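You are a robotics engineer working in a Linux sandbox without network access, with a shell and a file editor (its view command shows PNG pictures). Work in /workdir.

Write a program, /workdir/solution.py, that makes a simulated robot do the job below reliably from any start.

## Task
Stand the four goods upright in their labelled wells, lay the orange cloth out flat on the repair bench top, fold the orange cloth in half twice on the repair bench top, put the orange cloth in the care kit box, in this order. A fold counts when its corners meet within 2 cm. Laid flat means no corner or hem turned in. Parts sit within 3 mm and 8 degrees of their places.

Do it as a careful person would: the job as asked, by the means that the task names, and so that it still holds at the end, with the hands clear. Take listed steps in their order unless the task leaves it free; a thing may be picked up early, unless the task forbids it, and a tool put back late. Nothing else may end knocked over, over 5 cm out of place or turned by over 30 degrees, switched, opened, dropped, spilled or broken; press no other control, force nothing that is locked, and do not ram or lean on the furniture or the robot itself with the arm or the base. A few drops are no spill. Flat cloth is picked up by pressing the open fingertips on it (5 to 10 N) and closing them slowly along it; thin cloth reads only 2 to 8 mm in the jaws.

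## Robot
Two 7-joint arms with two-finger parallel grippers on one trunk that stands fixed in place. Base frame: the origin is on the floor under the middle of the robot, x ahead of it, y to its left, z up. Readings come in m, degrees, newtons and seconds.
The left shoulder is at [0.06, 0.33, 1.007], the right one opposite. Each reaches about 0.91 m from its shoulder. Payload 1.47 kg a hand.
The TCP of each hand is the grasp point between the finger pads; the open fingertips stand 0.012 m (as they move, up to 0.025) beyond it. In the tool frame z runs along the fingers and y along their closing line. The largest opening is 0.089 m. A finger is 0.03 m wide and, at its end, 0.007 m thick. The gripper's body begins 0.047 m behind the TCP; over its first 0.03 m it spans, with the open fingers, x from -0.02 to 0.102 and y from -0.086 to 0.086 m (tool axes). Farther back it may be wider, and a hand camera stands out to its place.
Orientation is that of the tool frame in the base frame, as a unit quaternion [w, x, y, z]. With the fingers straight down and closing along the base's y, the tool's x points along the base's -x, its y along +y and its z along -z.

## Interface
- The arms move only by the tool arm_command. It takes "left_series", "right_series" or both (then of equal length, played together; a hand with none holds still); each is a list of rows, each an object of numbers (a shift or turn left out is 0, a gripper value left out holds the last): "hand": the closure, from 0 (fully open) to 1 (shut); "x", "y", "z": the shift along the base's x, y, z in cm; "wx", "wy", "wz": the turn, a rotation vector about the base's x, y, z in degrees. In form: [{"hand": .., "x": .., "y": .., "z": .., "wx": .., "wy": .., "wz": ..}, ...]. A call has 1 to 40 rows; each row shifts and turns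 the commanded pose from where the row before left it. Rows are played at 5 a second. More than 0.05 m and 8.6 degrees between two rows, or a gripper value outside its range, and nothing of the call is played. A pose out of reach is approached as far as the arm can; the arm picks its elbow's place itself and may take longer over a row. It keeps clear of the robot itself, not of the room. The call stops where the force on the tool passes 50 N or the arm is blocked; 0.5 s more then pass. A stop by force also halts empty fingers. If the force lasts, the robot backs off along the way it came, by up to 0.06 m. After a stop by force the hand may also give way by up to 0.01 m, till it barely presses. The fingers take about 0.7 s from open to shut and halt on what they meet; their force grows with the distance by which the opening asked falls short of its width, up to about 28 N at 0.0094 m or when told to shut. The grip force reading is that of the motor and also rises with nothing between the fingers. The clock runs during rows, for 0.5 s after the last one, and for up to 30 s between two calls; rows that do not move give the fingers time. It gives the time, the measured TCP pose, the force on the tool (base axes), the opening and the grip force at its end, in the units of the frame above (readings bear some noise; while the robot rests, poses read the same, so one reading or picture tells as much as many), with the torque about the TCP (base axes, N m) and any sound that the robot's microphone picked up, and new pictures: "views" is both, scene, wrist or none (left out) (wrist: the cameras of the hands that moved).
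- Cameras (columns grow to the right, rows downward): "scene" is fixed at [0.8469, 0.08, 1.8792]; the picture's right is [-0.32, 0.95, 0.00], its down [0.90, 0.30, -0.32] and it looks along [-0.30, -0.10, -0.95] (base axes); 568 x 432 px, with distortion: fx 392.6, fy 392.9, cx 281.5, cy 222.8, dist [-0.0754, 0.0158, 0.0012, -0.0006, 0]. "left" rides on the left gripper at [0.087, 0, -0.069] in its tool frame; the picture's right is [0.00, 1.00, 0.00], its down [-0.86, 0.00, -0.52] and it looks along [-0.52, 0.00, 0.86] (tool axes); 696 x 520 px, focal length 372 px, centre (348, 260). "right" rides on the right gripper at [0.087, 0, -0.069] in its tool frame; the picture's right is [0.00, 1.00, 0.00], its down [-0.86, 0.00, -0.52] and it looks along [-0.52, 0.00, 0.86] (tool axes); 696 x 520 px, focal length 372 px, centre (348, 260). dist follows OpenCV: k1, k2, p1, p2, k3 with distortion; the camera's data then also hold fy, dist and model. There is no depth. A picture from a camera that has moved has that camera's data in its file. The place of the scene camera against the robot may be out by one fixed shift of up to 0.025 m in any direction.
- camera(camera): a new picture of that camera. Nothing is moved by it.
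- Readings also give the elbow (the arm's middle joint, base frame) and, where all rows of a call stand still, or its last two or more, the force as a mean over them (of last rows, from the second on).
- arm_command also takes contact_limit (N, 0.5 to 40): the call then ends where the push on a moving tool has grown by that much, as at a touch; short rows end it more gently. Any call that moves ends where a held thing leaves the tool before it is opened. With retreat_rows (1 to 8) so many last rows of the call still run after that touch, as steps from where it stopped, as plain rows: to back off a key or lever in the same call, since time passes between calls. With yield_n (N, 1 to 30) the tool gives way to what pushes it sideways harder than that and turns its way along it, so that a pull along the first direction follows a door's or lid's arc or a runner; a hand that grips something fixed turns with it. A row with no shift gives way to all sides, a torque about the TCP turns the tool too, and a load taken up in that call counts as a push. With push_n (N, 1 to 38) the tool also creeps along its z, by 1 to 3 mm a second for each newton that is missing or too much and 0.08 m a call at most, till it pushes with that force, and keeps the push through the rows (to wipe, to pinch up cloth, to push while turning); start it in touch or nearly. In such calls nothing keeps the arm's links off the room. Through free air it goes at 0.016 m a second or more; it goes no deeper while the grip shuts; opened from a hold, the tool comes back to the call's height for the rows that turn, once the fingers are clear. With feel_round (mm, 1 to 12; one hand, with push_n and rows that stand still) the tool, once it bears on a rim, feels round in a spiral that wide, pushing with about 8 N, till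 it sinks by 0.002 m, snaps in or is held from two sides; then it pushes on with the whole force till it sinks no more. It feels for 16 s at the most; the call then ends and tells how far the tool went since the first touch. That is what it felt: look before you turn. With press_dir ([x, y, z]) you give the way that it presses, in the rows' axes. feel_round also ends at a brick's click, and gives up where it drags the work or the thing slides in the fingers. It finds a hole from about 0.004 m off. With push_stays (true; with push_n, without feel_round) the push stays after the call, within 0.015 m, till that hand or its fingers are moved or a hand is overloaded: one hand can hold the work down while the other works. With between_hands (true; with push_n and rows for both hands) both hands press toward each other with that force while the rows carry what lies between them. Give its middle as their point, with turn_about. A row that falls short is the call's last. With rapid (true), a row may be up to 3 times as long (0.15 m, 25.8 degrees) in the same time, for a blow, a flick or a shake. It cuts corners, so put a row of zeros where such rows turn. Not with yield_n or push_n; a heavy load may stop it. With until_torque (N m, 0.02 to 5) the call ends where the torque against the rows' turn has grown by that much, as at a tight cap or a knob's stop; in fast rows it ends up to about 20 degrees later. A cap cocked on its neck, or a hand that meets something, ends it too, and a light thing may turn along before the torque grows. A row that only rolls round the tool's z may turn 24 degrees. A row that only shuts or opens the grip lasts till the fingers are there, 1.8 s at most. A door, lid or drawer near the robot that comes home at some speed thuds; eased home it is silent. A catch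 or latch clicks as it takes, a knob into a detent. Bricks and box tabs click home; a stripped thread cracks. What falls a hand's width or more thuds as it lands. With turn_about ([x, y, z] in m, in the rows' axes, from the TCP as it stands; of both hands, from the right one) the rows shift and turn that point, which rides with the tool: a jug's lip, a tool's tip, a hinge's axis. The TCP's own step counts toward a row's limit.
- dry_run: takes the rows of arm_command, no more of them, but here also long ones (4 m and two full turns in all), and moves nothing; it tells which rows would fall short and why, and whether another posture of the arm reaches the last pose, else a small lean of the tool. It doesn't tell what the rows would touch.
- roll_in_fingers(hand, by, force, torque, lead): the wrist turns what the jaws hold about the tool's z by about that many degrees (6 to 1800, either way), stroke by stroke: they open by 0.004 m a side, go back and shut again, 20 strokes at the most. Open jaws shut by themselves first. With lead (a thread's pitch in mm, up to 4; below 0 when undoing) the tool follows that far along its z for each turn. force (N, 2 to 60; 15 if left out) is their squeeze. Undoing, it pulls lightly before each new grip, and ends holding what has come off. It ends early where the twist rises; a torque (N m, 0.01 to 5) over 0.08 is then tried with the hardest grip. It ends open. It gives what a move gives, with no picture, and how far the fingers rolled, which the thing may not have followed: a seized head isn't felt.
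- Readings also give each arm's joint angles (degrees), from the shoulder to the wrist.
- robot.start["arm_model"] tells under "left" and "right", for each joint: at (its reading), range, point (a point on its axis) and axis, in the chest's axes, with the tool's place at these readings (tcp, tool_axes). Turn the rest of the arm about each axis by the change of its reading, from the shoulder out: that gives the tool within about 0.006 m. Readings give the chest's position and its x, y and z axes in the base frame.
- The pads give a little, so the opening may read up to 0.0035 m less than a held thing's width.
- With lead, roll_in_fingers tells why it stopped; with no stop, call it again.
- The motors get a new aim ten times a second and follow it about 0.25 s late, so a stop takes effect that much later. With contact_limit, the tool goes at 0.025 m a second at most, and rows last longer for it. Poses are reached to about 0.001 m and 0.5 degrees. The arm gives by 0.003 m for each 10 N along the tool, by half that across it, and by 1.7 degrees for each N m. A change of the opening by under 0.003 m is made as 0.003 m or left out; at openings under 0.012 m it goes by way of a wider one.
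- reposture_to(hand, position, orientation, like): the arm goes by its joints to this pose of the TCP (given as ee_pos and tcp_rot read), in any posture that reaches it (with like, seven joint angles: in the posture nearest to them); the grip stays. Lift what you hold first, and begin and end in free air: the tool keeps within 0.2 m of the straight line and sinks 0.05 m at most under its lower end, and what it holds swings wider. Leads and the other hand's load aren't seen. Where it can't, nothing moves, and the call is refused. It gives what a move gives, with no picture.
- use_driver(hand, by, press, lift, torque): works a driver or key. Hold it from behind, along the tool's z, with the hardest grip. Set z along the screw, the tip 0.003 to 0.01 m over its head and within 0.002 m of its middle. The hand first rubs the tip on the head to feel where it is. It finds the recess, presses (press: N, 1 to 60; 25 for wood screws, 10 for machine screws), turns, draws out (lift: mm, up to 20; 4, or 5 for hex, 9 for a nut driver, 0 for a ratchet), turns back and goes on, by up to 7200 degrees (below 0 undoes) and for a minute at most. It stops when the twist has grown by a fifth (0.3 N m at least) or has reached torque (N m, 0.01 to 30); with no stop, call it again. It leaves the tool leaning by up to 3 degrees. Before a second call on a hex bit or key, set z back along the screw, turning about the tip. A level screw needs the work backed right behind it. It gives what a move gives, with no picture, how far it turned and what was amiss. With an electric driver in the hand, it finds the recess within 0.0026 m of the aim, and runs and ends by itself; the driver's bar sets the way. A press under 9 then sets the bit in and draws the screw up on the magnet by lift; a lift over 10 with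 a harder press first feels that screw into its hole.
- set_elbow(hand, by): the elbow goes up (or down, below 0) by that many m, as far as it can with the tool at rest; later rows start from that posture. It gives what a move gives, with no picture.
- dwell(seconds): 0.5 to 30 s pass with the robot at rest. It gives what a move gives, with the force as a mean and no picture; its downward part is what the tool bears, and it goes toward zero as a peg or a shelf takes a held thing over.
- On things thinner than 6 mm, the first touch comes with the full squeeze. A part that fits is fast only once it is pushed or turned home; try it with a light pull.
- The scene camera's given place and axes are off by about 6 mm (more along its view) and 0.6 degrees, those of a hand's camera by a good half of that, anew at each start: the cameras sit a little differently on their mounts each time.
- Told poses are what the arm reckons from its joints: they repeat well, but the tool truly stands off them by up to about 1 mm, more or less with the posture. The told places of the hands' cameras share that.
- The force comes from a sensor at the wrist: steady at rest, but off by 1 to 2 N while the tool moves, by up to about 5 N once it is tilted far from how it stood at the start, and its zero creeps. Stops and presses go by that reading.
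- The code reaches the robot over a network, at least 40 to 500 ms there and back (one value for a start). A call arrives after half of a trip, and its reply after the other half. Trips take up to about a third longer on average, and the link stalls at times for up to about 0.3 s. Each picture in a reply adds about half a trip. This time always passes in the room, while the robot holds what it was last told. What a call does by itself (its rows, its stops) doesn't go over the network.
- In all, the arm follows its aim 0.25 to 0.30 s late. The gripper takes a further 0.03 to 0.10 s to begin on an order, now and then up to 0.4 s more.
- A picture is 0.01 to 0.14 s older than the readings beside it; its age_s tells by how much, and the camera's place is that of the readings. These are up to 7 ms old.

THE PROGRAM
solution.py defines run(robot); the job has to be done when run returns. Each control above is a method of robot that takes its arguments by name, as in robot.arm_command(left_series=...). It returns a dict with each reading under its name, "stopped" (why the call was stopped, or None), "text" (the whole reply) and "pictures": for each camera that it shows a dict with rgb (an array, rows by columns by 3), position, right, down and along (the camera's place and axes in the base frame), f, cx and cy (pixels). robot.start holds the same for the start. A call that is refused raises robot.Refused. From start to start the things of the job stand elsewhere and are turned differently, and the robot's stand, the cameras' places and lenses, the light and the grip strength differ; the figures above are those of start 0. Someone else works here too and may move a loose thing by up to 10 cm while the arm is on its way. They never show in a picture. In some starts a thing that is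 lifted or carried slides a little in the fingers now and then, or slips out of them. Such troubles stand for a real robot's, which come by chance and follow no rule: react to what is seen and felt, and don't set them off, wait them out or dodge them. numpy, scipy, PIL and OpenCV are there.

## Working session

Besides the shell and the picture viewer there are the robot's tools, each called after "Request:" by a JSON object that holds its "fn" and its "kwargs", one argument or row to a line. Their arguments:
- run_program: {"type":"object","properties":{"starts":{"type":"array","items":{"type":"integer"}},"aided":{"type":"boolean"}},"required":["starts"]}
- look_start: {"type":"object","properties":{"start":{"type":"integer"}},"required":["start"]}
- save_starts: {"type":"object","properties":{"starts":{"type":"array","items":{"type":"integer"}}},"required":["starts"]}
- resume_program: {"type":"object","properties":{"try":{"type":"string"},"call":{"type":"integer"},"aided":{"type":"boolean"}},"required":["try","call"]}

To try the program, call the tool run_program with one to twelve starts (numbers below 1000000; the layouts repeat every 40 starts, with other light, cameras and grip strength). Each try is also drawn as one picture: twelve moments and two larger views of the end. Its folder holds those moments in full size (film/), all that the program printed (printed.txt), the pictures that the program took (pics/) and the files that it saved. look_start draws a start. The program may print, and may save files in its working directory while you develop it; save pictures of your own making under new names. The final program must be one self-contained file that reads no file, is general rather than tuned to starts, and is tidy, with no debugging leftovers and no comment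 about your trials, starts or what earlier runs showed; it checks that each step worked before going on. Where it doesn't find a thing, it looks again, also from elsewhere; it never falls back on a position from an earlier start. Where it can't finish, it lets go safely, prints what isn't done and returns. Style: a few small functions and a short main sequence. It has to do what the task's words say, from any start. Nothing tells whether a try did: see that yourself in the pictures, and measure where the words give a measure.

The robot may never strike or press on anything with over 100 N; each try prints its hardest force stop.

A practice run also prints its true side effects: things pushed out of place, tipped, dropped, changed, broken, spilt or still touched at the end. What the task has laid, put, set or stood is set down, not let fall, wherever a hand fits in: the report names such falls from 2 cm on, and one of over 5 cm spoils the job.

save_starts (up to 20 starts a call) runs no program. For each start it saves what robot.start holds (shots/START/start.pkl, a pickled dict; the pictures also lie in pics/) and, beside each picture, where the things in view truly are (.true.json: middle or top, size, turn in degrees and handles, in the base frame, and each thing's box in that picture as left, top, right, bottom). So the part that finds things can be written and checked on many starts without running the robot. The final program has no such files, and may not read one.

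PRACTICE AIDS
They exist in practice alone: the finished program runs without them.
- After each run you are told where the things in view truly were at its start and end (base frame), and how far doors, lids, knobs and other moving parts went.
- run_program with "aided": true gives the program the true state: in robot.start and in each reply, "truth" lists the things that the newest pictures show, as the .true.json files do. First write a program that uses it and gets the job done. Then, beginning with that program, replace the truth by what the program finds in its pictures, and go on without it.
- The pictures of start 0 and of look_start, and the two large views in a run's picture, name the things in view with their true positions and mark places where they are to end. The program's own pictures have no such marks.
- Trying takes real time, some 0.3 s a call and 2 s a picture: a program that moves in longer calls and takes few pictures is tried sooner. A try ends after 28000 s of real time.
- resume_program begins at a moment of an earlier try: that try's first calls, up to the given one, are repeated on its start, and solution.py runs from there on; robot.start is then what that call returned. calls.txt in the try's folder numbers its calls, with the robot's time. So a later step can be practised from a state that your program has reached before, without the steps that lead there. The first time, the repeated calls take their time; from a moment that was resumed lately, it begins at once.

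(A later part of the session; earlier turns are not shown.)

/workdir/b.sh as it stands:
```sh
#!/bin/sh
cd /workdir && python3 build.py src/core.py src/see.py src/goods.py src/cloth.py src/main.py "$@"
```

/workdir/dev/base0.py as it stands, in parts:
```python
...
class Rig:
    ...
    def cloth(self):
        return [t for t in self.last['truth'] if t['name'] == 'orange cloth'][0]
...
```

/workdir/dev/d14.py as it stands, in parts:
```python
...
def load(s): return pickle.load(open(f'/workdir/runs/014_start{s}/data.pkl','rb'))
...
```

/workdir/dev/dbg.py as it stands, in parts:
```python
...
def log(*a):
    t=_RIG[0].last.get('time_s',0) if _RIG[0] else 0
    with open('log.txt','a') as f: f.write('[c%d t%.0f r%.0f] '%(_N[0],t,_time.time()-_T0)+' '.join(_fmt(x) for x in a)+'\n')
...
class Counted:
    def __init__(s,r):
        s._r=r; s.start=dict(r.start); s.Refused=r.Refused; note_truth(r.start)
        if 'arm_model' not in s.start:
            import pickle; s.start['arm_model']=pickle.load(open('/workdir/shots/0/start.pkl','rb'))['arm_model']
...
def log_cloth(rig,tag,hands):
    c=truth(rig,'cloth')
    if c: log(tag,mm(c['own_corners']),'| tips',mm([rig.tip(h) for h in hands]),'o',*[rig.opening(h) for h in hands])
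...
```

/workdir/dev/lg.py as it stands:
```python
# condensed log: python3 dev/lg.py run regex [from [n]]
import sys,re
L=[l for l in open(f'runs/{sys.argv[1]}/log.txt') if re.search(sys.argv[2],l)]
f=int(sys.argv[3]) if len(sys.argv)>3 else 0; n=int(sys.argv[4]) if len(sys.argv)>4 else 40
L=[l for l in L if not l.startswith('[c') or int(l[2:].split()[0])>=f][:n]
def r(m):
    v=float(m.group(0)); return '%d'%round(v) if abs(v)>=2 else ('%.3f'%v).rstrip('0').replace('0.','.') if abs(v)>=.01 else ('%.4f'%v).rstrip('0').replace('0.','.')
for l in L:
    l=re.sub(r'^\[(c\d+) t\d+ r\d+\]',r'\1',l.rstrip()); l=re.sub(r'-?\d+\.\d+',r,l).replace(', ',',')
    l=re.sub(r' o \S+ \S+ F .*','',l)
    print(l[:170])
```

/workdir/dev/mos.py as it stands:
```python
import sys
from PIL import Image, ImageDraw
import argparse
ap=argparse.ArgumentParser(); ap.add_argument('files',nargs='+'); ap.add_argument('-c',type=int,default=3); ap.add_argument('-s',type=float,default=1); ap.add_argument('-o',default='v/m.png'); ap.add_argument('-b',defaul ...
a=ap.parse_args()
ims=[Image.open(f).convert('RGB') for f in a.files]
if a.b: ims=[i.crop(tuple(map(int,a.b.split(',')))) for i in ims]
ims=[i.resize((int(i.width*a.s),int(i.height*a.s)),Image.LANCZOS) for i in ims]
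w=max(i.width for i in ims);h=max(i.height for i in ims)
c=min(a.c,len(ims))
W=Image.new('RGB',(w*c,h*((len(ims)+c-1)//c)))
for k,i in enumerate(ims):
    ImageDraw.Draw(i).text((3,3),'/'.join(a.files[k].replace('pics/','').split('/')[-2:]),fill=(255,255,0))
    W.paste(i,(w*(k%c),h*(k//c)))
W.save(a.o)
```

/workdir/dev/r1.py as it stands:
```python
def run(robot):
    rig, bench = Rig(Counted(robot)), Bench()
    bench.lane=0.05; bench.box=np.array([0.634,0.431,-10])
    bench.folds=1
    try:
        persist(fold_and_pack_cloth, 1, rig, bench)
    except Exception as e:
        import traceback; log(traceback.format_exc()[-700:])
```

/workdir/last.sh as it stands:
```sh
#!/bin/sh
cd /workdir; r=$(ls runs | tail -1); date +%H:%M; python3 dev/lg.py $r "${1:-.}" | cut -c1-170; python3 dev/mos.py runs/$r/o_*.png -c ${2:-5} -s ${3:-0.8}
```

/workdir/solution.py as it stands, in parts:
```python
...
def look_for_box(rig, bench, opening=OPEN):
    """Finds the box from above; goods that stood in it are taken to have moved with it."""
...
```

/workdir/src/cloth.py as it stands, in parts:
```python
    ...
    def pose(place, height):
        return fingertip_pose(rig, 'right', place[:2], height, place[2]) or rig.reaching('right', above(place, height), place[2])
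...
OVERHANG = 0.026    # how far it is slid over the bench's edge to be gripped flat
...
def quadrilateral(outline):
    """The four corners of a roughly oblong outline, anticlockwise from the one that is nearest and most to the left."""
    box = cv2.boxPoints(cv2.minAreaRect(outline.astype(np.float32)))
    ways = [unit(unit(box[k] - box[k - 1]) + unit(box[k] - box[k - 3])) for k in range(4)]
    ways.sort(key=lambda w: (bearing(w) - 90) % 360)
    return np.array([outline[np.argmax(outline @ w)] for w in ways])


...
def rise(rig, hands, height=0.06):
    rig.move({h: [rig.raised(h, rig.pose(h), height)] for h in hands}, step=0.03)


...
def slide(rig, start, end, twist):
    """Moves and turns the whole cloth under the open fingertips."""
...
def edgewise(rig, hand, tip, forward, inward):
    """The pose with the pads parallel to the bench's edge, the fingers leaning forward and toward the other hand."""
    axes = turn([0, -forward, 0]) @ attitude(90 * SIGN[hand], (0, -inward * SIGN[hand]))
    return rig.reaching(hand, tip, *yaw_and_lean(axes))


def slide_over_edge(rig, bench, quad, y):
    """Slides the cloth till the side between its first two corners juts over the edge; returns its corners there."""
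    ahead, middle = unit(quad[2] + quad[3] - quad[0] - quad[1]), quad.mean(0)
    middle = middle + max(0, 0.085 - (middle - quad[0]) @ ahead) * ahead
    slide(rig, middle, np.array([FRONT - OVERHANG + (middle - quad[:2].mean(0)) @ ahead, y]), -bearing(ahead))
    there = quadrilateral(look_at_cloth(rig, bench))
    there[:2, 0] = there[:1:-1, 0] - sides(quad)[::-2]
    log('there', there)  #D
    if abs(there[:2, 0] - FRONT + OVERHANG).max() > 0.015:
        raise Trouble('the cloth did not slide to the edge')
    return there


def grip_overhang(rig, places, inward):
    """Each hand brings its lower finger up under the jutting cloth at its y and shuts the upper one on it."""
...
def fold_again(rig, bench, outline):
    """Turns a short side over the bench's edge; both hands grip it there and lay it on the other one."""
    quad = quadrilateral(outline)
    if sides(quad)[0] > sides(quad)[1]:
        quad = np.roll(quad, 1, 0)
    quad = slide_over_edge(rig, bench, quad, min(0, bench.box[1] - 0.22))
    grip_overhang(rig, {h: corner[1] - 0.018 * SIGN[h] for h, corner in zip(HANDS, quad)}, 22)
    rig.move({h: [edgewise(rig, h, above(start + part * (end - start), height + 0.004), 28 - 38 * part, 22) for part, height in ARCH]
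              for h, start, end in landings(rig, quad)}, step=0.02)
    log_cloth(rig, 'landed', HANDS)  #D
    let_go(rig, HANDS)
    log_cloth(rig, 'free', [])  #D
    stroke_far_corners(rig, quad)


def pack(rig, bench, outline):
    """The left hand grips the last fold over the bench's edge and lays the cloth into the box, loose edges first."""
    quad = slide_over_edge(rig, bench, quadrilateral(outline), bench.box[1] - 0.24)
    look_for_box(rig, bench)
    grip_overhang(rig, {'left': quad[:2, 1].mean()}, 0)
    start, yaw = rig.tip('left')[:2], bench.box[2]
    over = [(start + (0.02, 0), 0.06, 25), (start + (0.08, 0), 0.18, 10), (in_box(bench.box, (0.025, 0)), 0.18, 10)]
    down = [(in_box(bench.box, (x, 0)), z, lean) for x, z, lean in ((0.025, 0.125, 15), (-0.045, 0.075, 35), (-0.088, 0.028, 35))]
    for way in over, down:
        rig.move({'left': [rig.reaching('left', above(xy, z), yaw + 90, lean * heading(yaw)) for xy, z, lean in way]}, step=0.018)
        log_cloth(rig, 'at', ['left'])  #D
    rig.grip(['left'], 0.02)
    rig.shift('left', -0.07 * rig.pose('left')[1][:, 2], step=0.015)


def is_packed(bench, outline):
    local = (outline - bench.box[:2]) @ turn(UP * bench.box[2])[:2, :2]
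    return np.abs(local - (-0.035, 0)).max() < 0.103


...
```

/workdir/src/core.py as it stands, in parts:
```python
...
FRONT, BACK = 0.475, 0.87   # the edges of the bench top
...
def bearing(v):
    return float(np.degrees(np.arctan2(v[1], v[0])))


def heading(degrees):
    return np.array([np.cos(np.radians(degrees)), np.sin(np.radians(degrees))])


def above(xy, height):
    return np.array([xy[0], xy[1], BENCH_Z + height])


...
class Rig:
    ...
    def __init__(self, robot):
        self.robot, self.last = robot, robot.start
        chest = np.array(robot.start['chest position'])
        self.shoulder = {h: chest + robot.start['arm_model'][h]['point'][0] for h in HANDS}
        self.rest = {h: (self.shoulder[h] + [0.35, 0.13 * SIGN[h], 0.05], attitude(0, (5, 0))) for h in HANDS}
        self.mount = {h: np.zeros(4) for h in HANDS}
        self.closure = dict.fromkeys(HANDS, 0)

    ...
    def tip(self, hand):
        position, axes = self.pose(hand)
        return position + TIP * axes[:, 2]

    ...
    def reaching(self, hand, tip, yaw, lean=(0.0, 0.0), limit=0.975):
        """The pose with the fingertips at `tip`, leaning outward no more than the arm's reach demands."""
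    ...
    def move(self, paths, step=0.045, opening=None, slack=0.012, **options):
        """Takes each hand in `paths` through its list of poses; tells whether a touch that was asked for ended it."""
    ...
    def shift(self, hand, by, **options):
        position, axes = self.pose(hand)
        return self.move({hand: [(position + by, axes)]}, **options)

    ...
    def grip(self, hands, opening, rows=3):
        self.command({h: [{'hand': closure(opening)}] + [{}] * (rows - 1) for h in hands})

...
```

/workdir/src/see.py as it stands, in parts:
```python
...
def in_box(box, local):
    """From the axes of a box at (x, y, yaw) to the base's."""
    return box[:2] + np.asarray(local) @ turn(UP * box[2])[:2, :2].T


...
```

View /workdir/v/m.png

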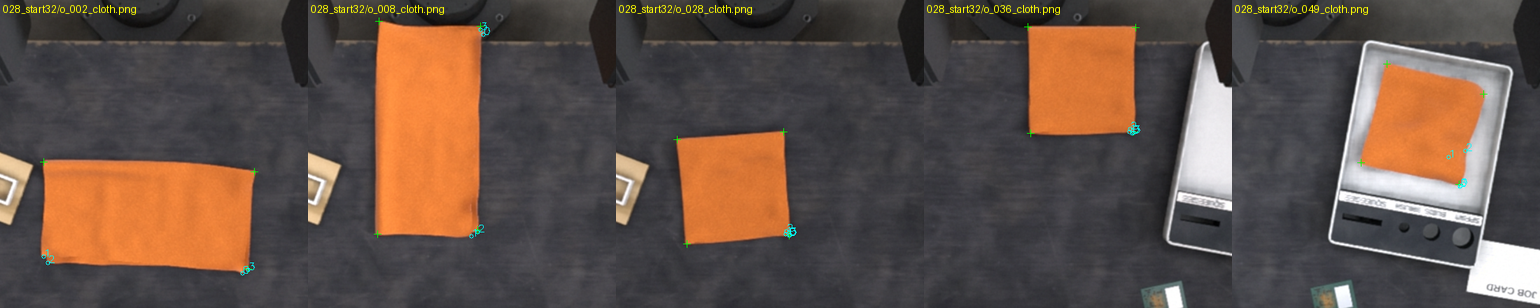

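```bash
cd /workdir; python3 - <<'E'
s=open('src/cloth.py').read()
a=s.index('def pack('); b=s.index('def is_packed')
s=s[:a]+'''def pack(rig, bench, outline):
    """The left hand grips the last fold over the bench's edge and draws the cloth into the box over its side wall."""
    look_for_box(rig, bench)
    quad = slide_over_edge(rig, bench, quadrilateral(outline))
    grip_overhang(rig, {'left': quad[:2, 1].mean()}, 0)
    start, yaw = rig.tip('left')[:2], bench.box[2]
    up = [edgewise(rig, 'left', above(start + (x, 0), z), lean, 0) for x, z, lean in ((0.02, 0.06, 25), (0.09, 0.16, 10))]
    way = [(-0.16, 0.16, 10), (-0.16, 0.138, 10), (-0.1, 0.132, 10), (-0.055, 0.11, 35), (-0.02, 0.072, 45), (0.055, 0.03, 35)]
    across = [rig.reaching('left', above(in_box(bench.box, (-0.038, y)), z), yaw, lean * heading(yaw - 90)) for y, z, lean in way]
    rig.move({'left': up + across[:2]}, step=0.02)
    log_cloth(rig, 'at', ['left'])  #D
    rig.move({'left': across[2:]}, step=0.014)
    log_cloth(rig, 'at', ['left']); log(rig.last['left_joint angles'])  #D
    rig.grip(['left'], 0.02)
    rig.shift('left', -0.07 * rig.pose('left')[1][:, 2], step=0.015)
    rise(rig, ['left'], 0.15)


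'''+s[b:]
s=s.replace("def slide_over_edge(rig, bench, quad, y):","def slide_over_edge(rig, bench, quad):").replace("    quad = slide_over_edge(rig, bench, quad, min(0, bench.box[1] - 0.22))","    quad = slide_over_edge(rig, bench, quad)")
s=s.replace('''    slide(rig, middle, np.array([FRONT - OVERHANG + (middle - quad[:2].mean(0)) @ ahead, y]), -bearing(ahead))
''','''    goal = FRONT - OVERHANG + (middle - quad[:2].mean(0)) @ ahead, min(0, bench.box[1] - 0.25)
    slide(rig, middle, np.array(goal), -bearing(ahead))
''')
open('src/cloth.py','w').write(s)
import pickle,numpy as np
a=np.array([np.array(d['chest position'])+d['arm_model']['left']['point'][0] for d in (pickle.load(open(f'shots/{k}/start.pkl','rb')) for k in range(40))]);print(a.min(0),a.max(0))
E
sed -i 's/bench.folds=1/bench.folds=2/' dev/r1.py; ./b.sh dev/r1.py
```

```text
[0.0598 0.3298 1.0067] [0.0602 0.3302 1.0072]
```

Request:
{"fn": "resume_program", "kwargs": {
  "try": "028_start32",
  "call": 107,
  "aided": true
}}

```text
start 32: the program ran to its end; ended at 379 s after 24 calls; force stops 0; side effects: none; picture: runs/029_start32/film.png
truly, at the start (base frame, m): screen spray middle [0.717, -0.342, 0.774], turned -110.0 degrees; green tube of cotton buds middle [0.508, -0.199, 0.801], turned 145.0 degrees; red dust brush middle [0.64, -0.272, 0.815], turned -111.0 degrees; yellow felt squeegee middle [0.616, -0.335, 0.802], turned -111.0 degrees; orange cloth middle [0.58, 0.031, 0.778], its own corners [[0.531, 0.028, 0.761], [0.569, -0.066, 0.761], [0.527, 0.019, 0.762], [0.613, 0.17, 0.761]], 24% lying open; repair bench top top [0.825, 0.31, 0.76], turned -90.0 degrees; care kit box top [0.615, 0.33, 0.764], turned -90.0 degrees; bagged phone case middle [0.587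, -0.773, 0.903], turned 160.0 degrees; bagged phone case middle [0.625, -0.773, 0.903], turned 160.0 degrees; bagged phone case middle [0.663, -0.773, 0.903], turned 160.0 degrees; bagged phone case middle [0.701, -0.773, 0.903], turned 160.0 degrees; bagged phone case middle [0.755, -0.773, 0.901], turned 160.0 degrees; bagged phone case middle [0.809, -0.773, 0.901], turned 160.0 degrees; care kit box middle [0.65, 0.33, 0.773], turned -90.0 degrees; bagged phone case middle [0.861, -0.773, 0.903], turned 160.0 degrees
truly, at the end (base frame, m): screen spray middle [0.717, -0.342, 0.774], turned -110.0 degrees; green tube of cotton buds middle [0.508, -0.199, 0.801], turned 145.0 degrees; red dust brush middle [0.64, -0.272, 0.815], turned -111.0 degrees; yellow felt squeegee middle [0.616, -0.335, 0.802], turned -111.0 degrees; orange cloth middle [0.587, 0.409, 0.772], its own corners [[0.563, 0.297, 0.761], [0.545, 0.332, 0.761], [0.659, 0.352, 0.765], [0.66, 0.364, 0.78]], 32% lying open; repair bench top top [0.825, 0.31, 0.76], turned -90.0 degrees; care kit box top [0.599, 0.437, 0.764], turned -100.0 degrees; goods stand middle [0.646, -0.255, 0.771], turned -111.0 degrees; care kit box middle [0.634, 0.431, 0.773], turned -100.0 degrees; phone main board middle [0.84, 0.31, 0.761], turned -78.0 degrees
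truly, parts that move: tweezers leg turns from 0 (shut) to 5 (open) degrees: -0 at the start, -0 to -0 on the way, -0 at the end; heating plate knob turns from 0 (shut) to 120 (open) degrees: 0 at the start, 0 to 0 on the way, 0 at the end
```

```bash
cd /workdir; ./last.sh . 6 0.7
```

```text
06:07
c2 cloth true 746,77,6 744,72,3 740,73,1 745,78,8 open .26 top .777
c2 shape 2 1.101 [2,4,5,7,7,6] [2,2,2,1.]
c4 box [.633,.43,-10] [1.,1.,1.,.1,1.,1.,1.]
c12 cloth true 600,74,6 597,69,3 594,71,1 599,76,8 open .27 top .776
c12 there [[.45,.078],[.448,-.076],[.598,-.074],[.597,.074]]
c15 flat 600,73,8 597,69,5 595,71,1 594,74,9 | tips 469,1,5 o .011
c15 [[.2,-.4,.1]] [[107,40,-55,138,27,.1,128]]
c16 at 573,184,9 529,233,0 626,291,3 626,266,12 | tips 566,280,139 o .011
c17 at 563,297,1 545,332,1 659,351,5 660,364,19 | tips 606,490,30 o .011
c17 [-7,55,-35,71,51,93,-59]
c24 cloth true 563,297,1 545,332,1 659,352,5 660,364,20 open .32 top .793
c24 shape 2 1.307 [-47,-38,35,83,8,35] [32,10,5,2]
c24 shape 2 1.307 [-47,-38,35,83,8,35] [32,10,5,2]
c24 shape 0 .327 [-192,-183,-110,-62,-197,-170] [32,10,5,2]
```

View /workdir/v/m.png

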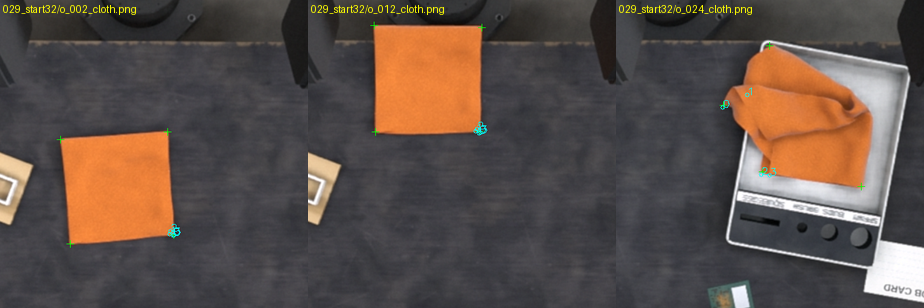

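```bash
cd /workdir; python3 - <<'E'
s=open('src/cloth.py').read()
a=s.index("    start, yaw = rig.tip('left')[:2], bench.box[2]"); b=s.index("    log_cloth(rig, 'at', ['left']); log(")
s=s[:a]+'''    middle, lever, yaw = quad.mean(0), quad[:, 0].mean() - rig.tip('left')[0], bench.box[2]
    ready = in_box(bench.box, (-0.038, -0.22))
    way = [(middle + part * (ready - middle) - lever * heading(part * (yaw - 90)), 0.02 + 0.02 * part, part * (yaw - 90), 35 + 10 * part)
           for part in np.linspace(0, 1, 5)]
    way += [(in_box(bench.box, (-0.038, y)), z, yaw - 90, lean) for y, z, lean in ((-0.13, 0.07, 50), (-0.04, 0.06, 50), (0.055, 0.03, 40))]
    rig.move({'left': [rig.reaching('left', above(xy, z), back + 90, lean * heading(back)) for xy, z, back, lean in way]}, step=0.014)
'''+s[b:]
open('src/cloth.py','w').write(s)
E
./b.sh dev/r1.py
```

```text
(no output)
```

Request:
{"fn": "resume_program", "kwargs": {
  "try": "028_start32",
  "call": 107,
  "aided": true
}}

```text
start 32: the program ran to its end; ended at 377 s after 24 calls; force stops 0; side effects: none; picture: runs/030_start32/film.png
truly, at the start (base frame, m): screen spray middle [0.717, -0.342, 0.774], turned -110.0 degrees; green tube of cotton buds middle [0.508, -0.199, 0.801], turned 145.0 degrees; red dust brush middle [0.64, -0.272, 0.815], turned -111.0 degrees; yellow felt squeegee middle [0.616, -0.335, 0.802], turned -111.0 degrees; orange cloth middle [0.58, 0.031, 0.778], its own corners [[0.531, 0.028, 0.761], [0.569, -0.066, 0.761], [0.527, 0.019, 0.762], [0.613, 0.17, 0.761]], 24% lying open; repair bench top top [0.825, 0.31, 0.76], turned -90.0 degrees; care kit box top [0.615, 0.33, 0.764], turned -90.0 degrees; bagged phone case middle [0.587, -0.773, 0.903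], turned 160.0 degrees; bagged phone case middle [0.625, -0.773, 0.903], turned 160.0 degrees; bagged phone case middle [0.663, -0.773, 0.903], turned 160.0 degrees; bagged phone case middle [0.701, -0.773, 0.903], turned 160.0 degrees; bagged phone case middle [0.755, -0.773, 0.901], turned 160.0 degrees; bagged phone case middle [0.809, -0.773, 0.901], turned 160.0 degrees; care kit box middle [0.65, 0.33, 0.773], turned -90.0 degrees; bagged phone case middle [0.861, -0.773, 0.903], turned 160.0 degrees
truly, at the end (base frame, m): screen spray middle [0.717, -0.342, 0.774], turned -110.0 degrees; green tube of cotton buds middle [0.508, -0.199, 0.801], turned 145.0 degrees; red dust brush middle [0.64, -0.272, 0.815], turned -111.0 degrees; yellow felt squeegee middle [0.616, -0.335, 0.802], turned -111.0 degrees; orange cloth middle [0.601, 0.442, 0.767], its own corners [[0.655, 0.359, 0.773], [0.654, 0.361, 0.769], [0.655, 0.361, 0.765], [0.657, 0.365, 0.774]], 26% lying open; repair bench top top [0.825, 0.31, 0.76], turned -90.0 degrees; care kit box top [0.599, 0.437, 0.764], turned -100.0 degrees; goods stand middle [0.646, -0.255, 0.771], turned -111.0 degrees; care kit box middle [0.634, 0.431, 0.773], turned -100.0 degrees; phone main board middle [0.84, 0.31, 0.761], turned -78.0 degrees
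truly, parts that move: tweezers leg turns from 0 (shut) to 5 (open) degrees: -0 at the start, -0 to -0 on the way, -0 at the end; heating plate knob turns from 0 (shut) to 120 (open) degrees: 0 at the start, 0 to 0 on the way, 0 at the end
```

```bash
cd /workdir; ./last.sh . 6 0.7
```

```text
06:13
c2 cloth true 746,77,6 744,72,3 740,73,1 745,78,8 open .26 top .777
c2 shape 2 1.1 [2,3,5,7,7,6] [1.,1.,2,2]
c4 box [.633,.43,-10] [1.,1.,1.,.,1.,1.,1.]
c12 cloth true 600,73,6 597,69,3 594,71,1 598,75,8 open .27 top .776
c12 there [[.449,.078],[.448,-.076],[.597,-.075],[.596,.074]]
c15 flat 600,70,9 596,67,7 594,71,1 594,71,10 | tips 470,1,7 o .0097
c15 [[.3,-.4,.1]] [[107,39,-55,138,26,.5,129]]
c17 at 655,359,13 654,361,9 655,361,5 657,365,14 | tips 605,490,29 o .0028
c17 [-.2,69,-60,65,74,111,-64]
c24 cloth true 655,359,13 654,361,9 655,361,5 657,365,14 open .26 top .778
c24 shape 2 1.022 [-4,-2,-1.,-.,-3,-2] [2,1.,2,2]
```

View /workdir/v/m.png

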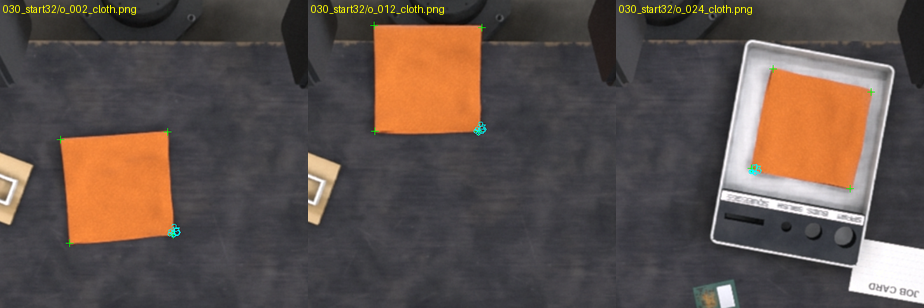

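```bash
cd /workdir; sed -n 61,300p src/goods.py; cat dev/t5.py
```

```text
def look_at(rig, bench, hand, spot, scale=1.0):
    """Two slanting pictures of a spot; notes the goods that they show."""
    far = np.linalg.norm(spot - rig.shoulder[hand][:2]) - 0.15 * scale > 0.4
    pics = [rig.view(hand, spot + scale * (-0.15 if far else 0.07) * heading(yaw), 0.13 * scale, yaw, 45 * far)
            for yaw in rig.azimuth(hand, spot) + SIGN[hand] * np.array([-25, 35])]
    keep(rig, hand, pics)  #D
    for good in bench.goods:
        expected = good.pose and np.linalg.norm(good.middle()[:2] - spot) < 0.02
        if expected or not good.pose:
            good.pose = find_good(good, pics)
            if good.pose or expected: log_good(rig, good, hand[0] + ' sees')  #D


def search(rig, bench):
    """Looks along the bench till all goods are found."""
    for x, dy in [(0.62, -0.55), (0.62, -0.35), (0.62, -0.68), *product((0.72, 0.55), (-0.15, 0.05, -0.35, -0.55, 0.25))]:
        if not all(good.pose for good in bench.goods):
            look_at(rig, bench, 'left' if dy > -0.3 else 'right', np.array([x, bench.box[1] + dy]), 1.4)


# ---------------------------------------------------------------- planning a move of a good

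def gripper_parts(opening):
    """Boxes (low corner, high corner) round one half of the gripper: pad, finger, link, body, plug, camera."""
    y, z = opening / 2, fingertip(opening)
    return np.array([[(-0.015, y, z - 0.012), (0.015, y + 0.007, z)], [(-0.015, y, z - 0.05), (0.015, y + 0.014, z - 0.012)],
                     [(-0.015, y, -0.07), (0.015, y + 0.05, z - 0.055)], [(-0.035, 0, -0.25), (0.035, 0.055, -0.047)],
                     [(-0.057, 0, -0.25), (0, 0.02, -0.078)], [(0.07, 0, -0.25), (0.108, 0.02, -0.063)]])


def ease(rig, hand, pose, opening, obstacles):
    """How well a pose suits the hand, by the room round the gripper and the posture; -inf if it can't be taken."""
    position, axes = pose
    yaw, lean = yaw_and_lean(axes)
    ahead = rig.azimuth(hand, position - 0.247 * axes[:, 2])
    if (np.linalg.norm(lean) > 62 or abs(wrap(yaw - ahead)) > 150 or (position + axes @ [0.108, 0, -0.07])[2] < BENCH_Z + 0.02
            or not all(0.3 < rig.stretch(hand, position + rise * UP, axes) < 0.975 for rise in (0, 0.04))):
        return -np.inf
    local = (obstacles - position) @ axes
    local = local[np.abs(local).max(1) < 0.2, None]
    local[..., 1] = abs(local[..., 1])
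    parts = gripper_parts(opening)
    room = np.linalg.norm(local - np.clip(local, parts[:, 0], parts[:, 1]), axis=2).min(initial=0.012)
    strain = (wrap(yaw - ahead) / 100) ** 2 + (np.linalg.norm(lean - 28 * heading(ahead)) / 50) ** 2 + 10 * abs(axes[2, 1])
    return 200 * room - strain if room > 0.001 else -np.inf


def within(frame, pose):
    return frame[0] + frame[1] @ pose[0], frame[1] @ pose[1]


def relative(frame, pose):
    return (pose[0] - frame[0]) @ frame[1], frame[1].T @ pose[1]


def grasps(good, pose):
    """The tool's poses and the widths at which the good can be taken, with the closing line about level."""
    lying = pose[1][2, 2] < 0.9
    for spin, lean in product(range(0, 360, 15 if good.round else 90), (0, 15, 25, 35, 45, 60, 75, 90, 105, 120, -30, -45, -90)):
        axes = attitude(spin, lean * heading(spin))
        position, axes = within(pose, (good.grip * UP - 0.011 * axes[:, 2], axes))
        width = 2 * good.half[int(spin % 180 == 0)]
        lowest = position[2] + fingertip(width) * axes[2, 2] - abs(axes[2, :2]) @ (0.015, width / 2 + 0.015)
        if abs(axes[2, 1]) < 0.3 and (lean >= 0 or lying):
            yield (position + UP * max(0, BENCH_Z + 0.001 - lowest), axes), width


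def free_spots(rig, bench, good):
    """Places on the bench between the arms with room round them."""
    spots = np.array(list(product(np.arange(0.56, 0.8, 0.025), np.arange(-0.3, bench.box[1] - 0.16, 0.025))))
    spots = spots[np.linalg.norm(spots - rig.shoulder['left'][:2], axis=1) < 0.82]
    room = np.linalg.norm(spots[:, None] - bench.obstacles(good)[:, :2], axis=2).min(1)
    spots = spots[room > min(0.065, room.max() - 0.01)]
    return spots[::1 + len(spots) // 12]


def best_move(rig, hands, good, start, goals, obstacles):
    """(hand, tool's pose to pick, width, goal) to take the good from `start` to one of the goals, or None."""
    for hand in hands:
        picks = sorted(((ease(rig, hand, pick, width + 0.016, obstacles), pick, width) for pick, width in grasps(good, start)),
                       key=lambda p: -p[0])
        moves = []
        for first, pick, width in picks:
            if first > -np.inf and len(moves) < 8:
                hold = relative(start, pick)
                second, goal = max(((ease(rig, hand, within(g, hold), width + 0.006, obstacles), g) for g in goals), key=lambda g: g[0])
                moves += [(first + second, hand, pick, width, goal)] * int(second > -np.inf)
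        if moves:
            return max(moves, key=lambda m: m[0])[1:]
    return None


def plan_move(rig, bench, good):
    """The good's next move: into its well, else upright within the left hand's reach, else lying so that it can be raised."""
    obstacles, spots = bench.obstacles(good), free_spots(rig, bench, good)
    foot, axes = bench.seat(good)
    seated = [(foot, axes @ turn(UP * spin)) for spin in range(0, 360, 5 if good.round else 180)]
    standing = [(above(s, 0), turn(UP * (rig.azimuth('left', s) + spin))) for s in spots
                for spin in range(0, 360, 30) if good.round or good.pose[1][2, 2] < 0.9 or spin % 180 == 0]
    move = (best_move(rig, ['left'], good, good.pose, seated, obstacles)
            or best_move(rig, ['right', 'left'], good, good.pose, standing, obstacles))
    for yaw, spot in product((180, 150, 210, 120, 240), spots):
        if not move:
            lying = above(spot - heading(yaw) * good.length / 2, good.half[0]), turn(UP * yaw) @ turn([0, 90, 0])
            if best_move(rig, HANDS, good, lying, standing, obstacles):
                rolled = [(lying[0], lying[1] @ turn(UP * spin)) for spin in (0, 180)]
                move = best_move(rig, HANDS, good, good.pose, rolled, obstacles)
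    return move


# ---------------------------------------------------------------- moving the goods

def lifted(pose, rise):
    return pose[0] + rise * UP, pose[1]


def take(rig, hand, pick, width):
    rig.move({hand: [rig.raised(hand, pick, 0.135)]}, opening=width + 0.016)
    rig.move({hand: [lifted(pick, 0.04), pick]}, contact_limit=6)
    if np.linalg.norm(rig.pose(hand)[0] - pick[0]) > 0.004:
        raise Trouble('the fingers did not get down')
    rig.grip([hand], 0, 2)
    if abs(rig.opening(hand) - width) > 0.004:
        raise Trouble('the fingers hold nothing of the right width')


def carry(rig, hand, pose, obstacles):
    """Takes the held good to a pose, no higher than the things on the way demand."""
    way = np.linspace(rig.tip(hand)[:2], pose[0][:2], 30)
    passed = np.linalg.norm(obstacles[:, None, :2] - way, axis=2).min(1) < 0.08
    height = obstacles[passed, 2].max(initial=BENCH_Z + RIM) - BENCH_Z + 0.075
    rig.move({hand: [lifted(rig.pose(hand), 0.03), rig.raised(hand, rig.pose(hand), height), rig.raised(hand, pose, height), pose]},
             step=0.035)


def release(rig, hand, wider):
    rig.grip([hand], rig.opening(hand) + wider, 2)
    rig.move({hand: [lifted(rig.pose(hand), 0.04), rig.raised(hand, rig.pose(hand), 0.135)]}, step=0.025, slack=np.inf)


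def set_down(rig, hand, pose, obstacles):
    carry(rig, hand, lifted(pose, 0.02), obstacles)
    rig.shift(hand, -0.03 * UP, contact_limit=2.5)
    release(rig, hand, 0.016)


def put_in_well(rig, bench, good, hold, axes):
    """Lowers the held good into its well, feeling for the hole if it meets the rim; tells whether it went in."""
    axes = bench.seat(good)[1].T @ axes

    def over(rise):
        return lifted(within(bench.seat(good), (axes @ hold[0], axes @ hold[1])), rise)
    for attempt in range(2):
        carry(rig, 'left', over(0.04), bench.obstacles(good))
        box = find_box(rig.picture('left'), bench.box)
        if box is not None or attempt:
            break
        look_for_box(rig, bench, opening=None)
    bench.box = bench.box if box is None else box
    rig.move({'left': [over(0.034)]})
    rig.move({'left': [over(-0.008)]}, contact_limit=3)
    log_good(rig, good, 'touch', within(rig.pose('left'), relative(hold, (np.zeros(3), np.eye(3)))))  #D
    if rig.pose('left')[0][2] > over(0.012)[0][2]:
        rig.command({'left': [{}] * 3}, push_n=5, feel_round=5, press_dir=[0, 0, -1])
        log_good(rig, good, 'felt', within(rig.pose('left'), relative(hold, (np.zeros(3), np.eye(3)))))  #D
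    return rig.pose('left')[0][2] < over(0.012)[0][2]


def advance(rig, bench, good, hand):
    """Has a close look at the good and takes it one step nearer to its well."""
    look_at(rig, bench, hand, good.middle()[:2])
    move = good.pose and not bench.is_seated(good) and plan_move(rig, bench, good)
    if not move:
        return
    hand, pick, width, goal = move
    hold, obstacles = relative(good.pose, pick), bench.obstacles(good)
    log('MOVE', good.name, hand, 'pick', pick[0], *yaw_and_lean(pick[1]), 'to', goal[0], *yaw_and_lean(within(goal, hold)[1]))  #D
    rig.park(OTHER[hand])
    take(rig, hand, pick, width)
    fumble(rig, hand, good)  #D
    good.pose, to_well = None, np.allclose(goal[0], bench.seat(good)[0])
    if to_well and put_in_well(rig, bench, good, hold, goal[1]):
        release(rig, hand, 0.006)
        good.pose = bench.seat(good)
        look_at(rig, bench, hand, good.middle()[:2])
    else:
        if to_well:
            goal = max(((above(s, 0), goal[1]) for s in free_spots(rig, bench, good)),
                       key=lambda pose: ease(rig, hand, within(pose, hold), width, obstacles))
        set_down(rig, hand, within(goal, hold), obstacles)
        good.pose = goal
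    log_good(rig, good, 'released')  #D
    rig.park(hand)


def stand_goods(rig, bench):
    """Moves the goods, standing ones first, till all are seen in their wells."""
    look_for_box(rig, bench)
    look_for_clutter(rig, bench)
    search(rig, bench)
    for _ in range(12):
        left = sorted((g for g in bench.goods if g.pose and not bench.is_seated(g)), key=lambda g: g.pose[1][2, 2] < 0.9)
        good, move = next(((g, m) for g in left if (m := plan_move(rig, bench, g))), (None, None))
        if not move:
            bench.clutter[:, 2] = BENCH_Z - 0.01    # no room: let the fingers brush the cloth
            continue
        advance(rig, bench, good, move[0])
        if not good.pose:
            search(rig, bench)
    if missing := [g.name for g in bench.goods if not bench.is_seated(g)]:
        raise Trouble('not in its well: ' + ', '.join(missing))
def run(robot):
    rig, bench = Rig(Counted(robot)), Bench()
    _BENCH[0]=bench
    k=int(os.getcwd().split('start')[-1])
    if k>=40: _DROP.update([('brush','spray'),('squeegee','tube')][k%2])
    try:
        for h in HANDS: rig.untwist(h)
        persist(check_cameras, 2, rig, bench)
        persist(stand_goods, 6, rig, bench)
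        rig.park(*HANDS)
    except Exception as e:
        import traceback; log(traceback.format_exc()[-700:])
import os
```

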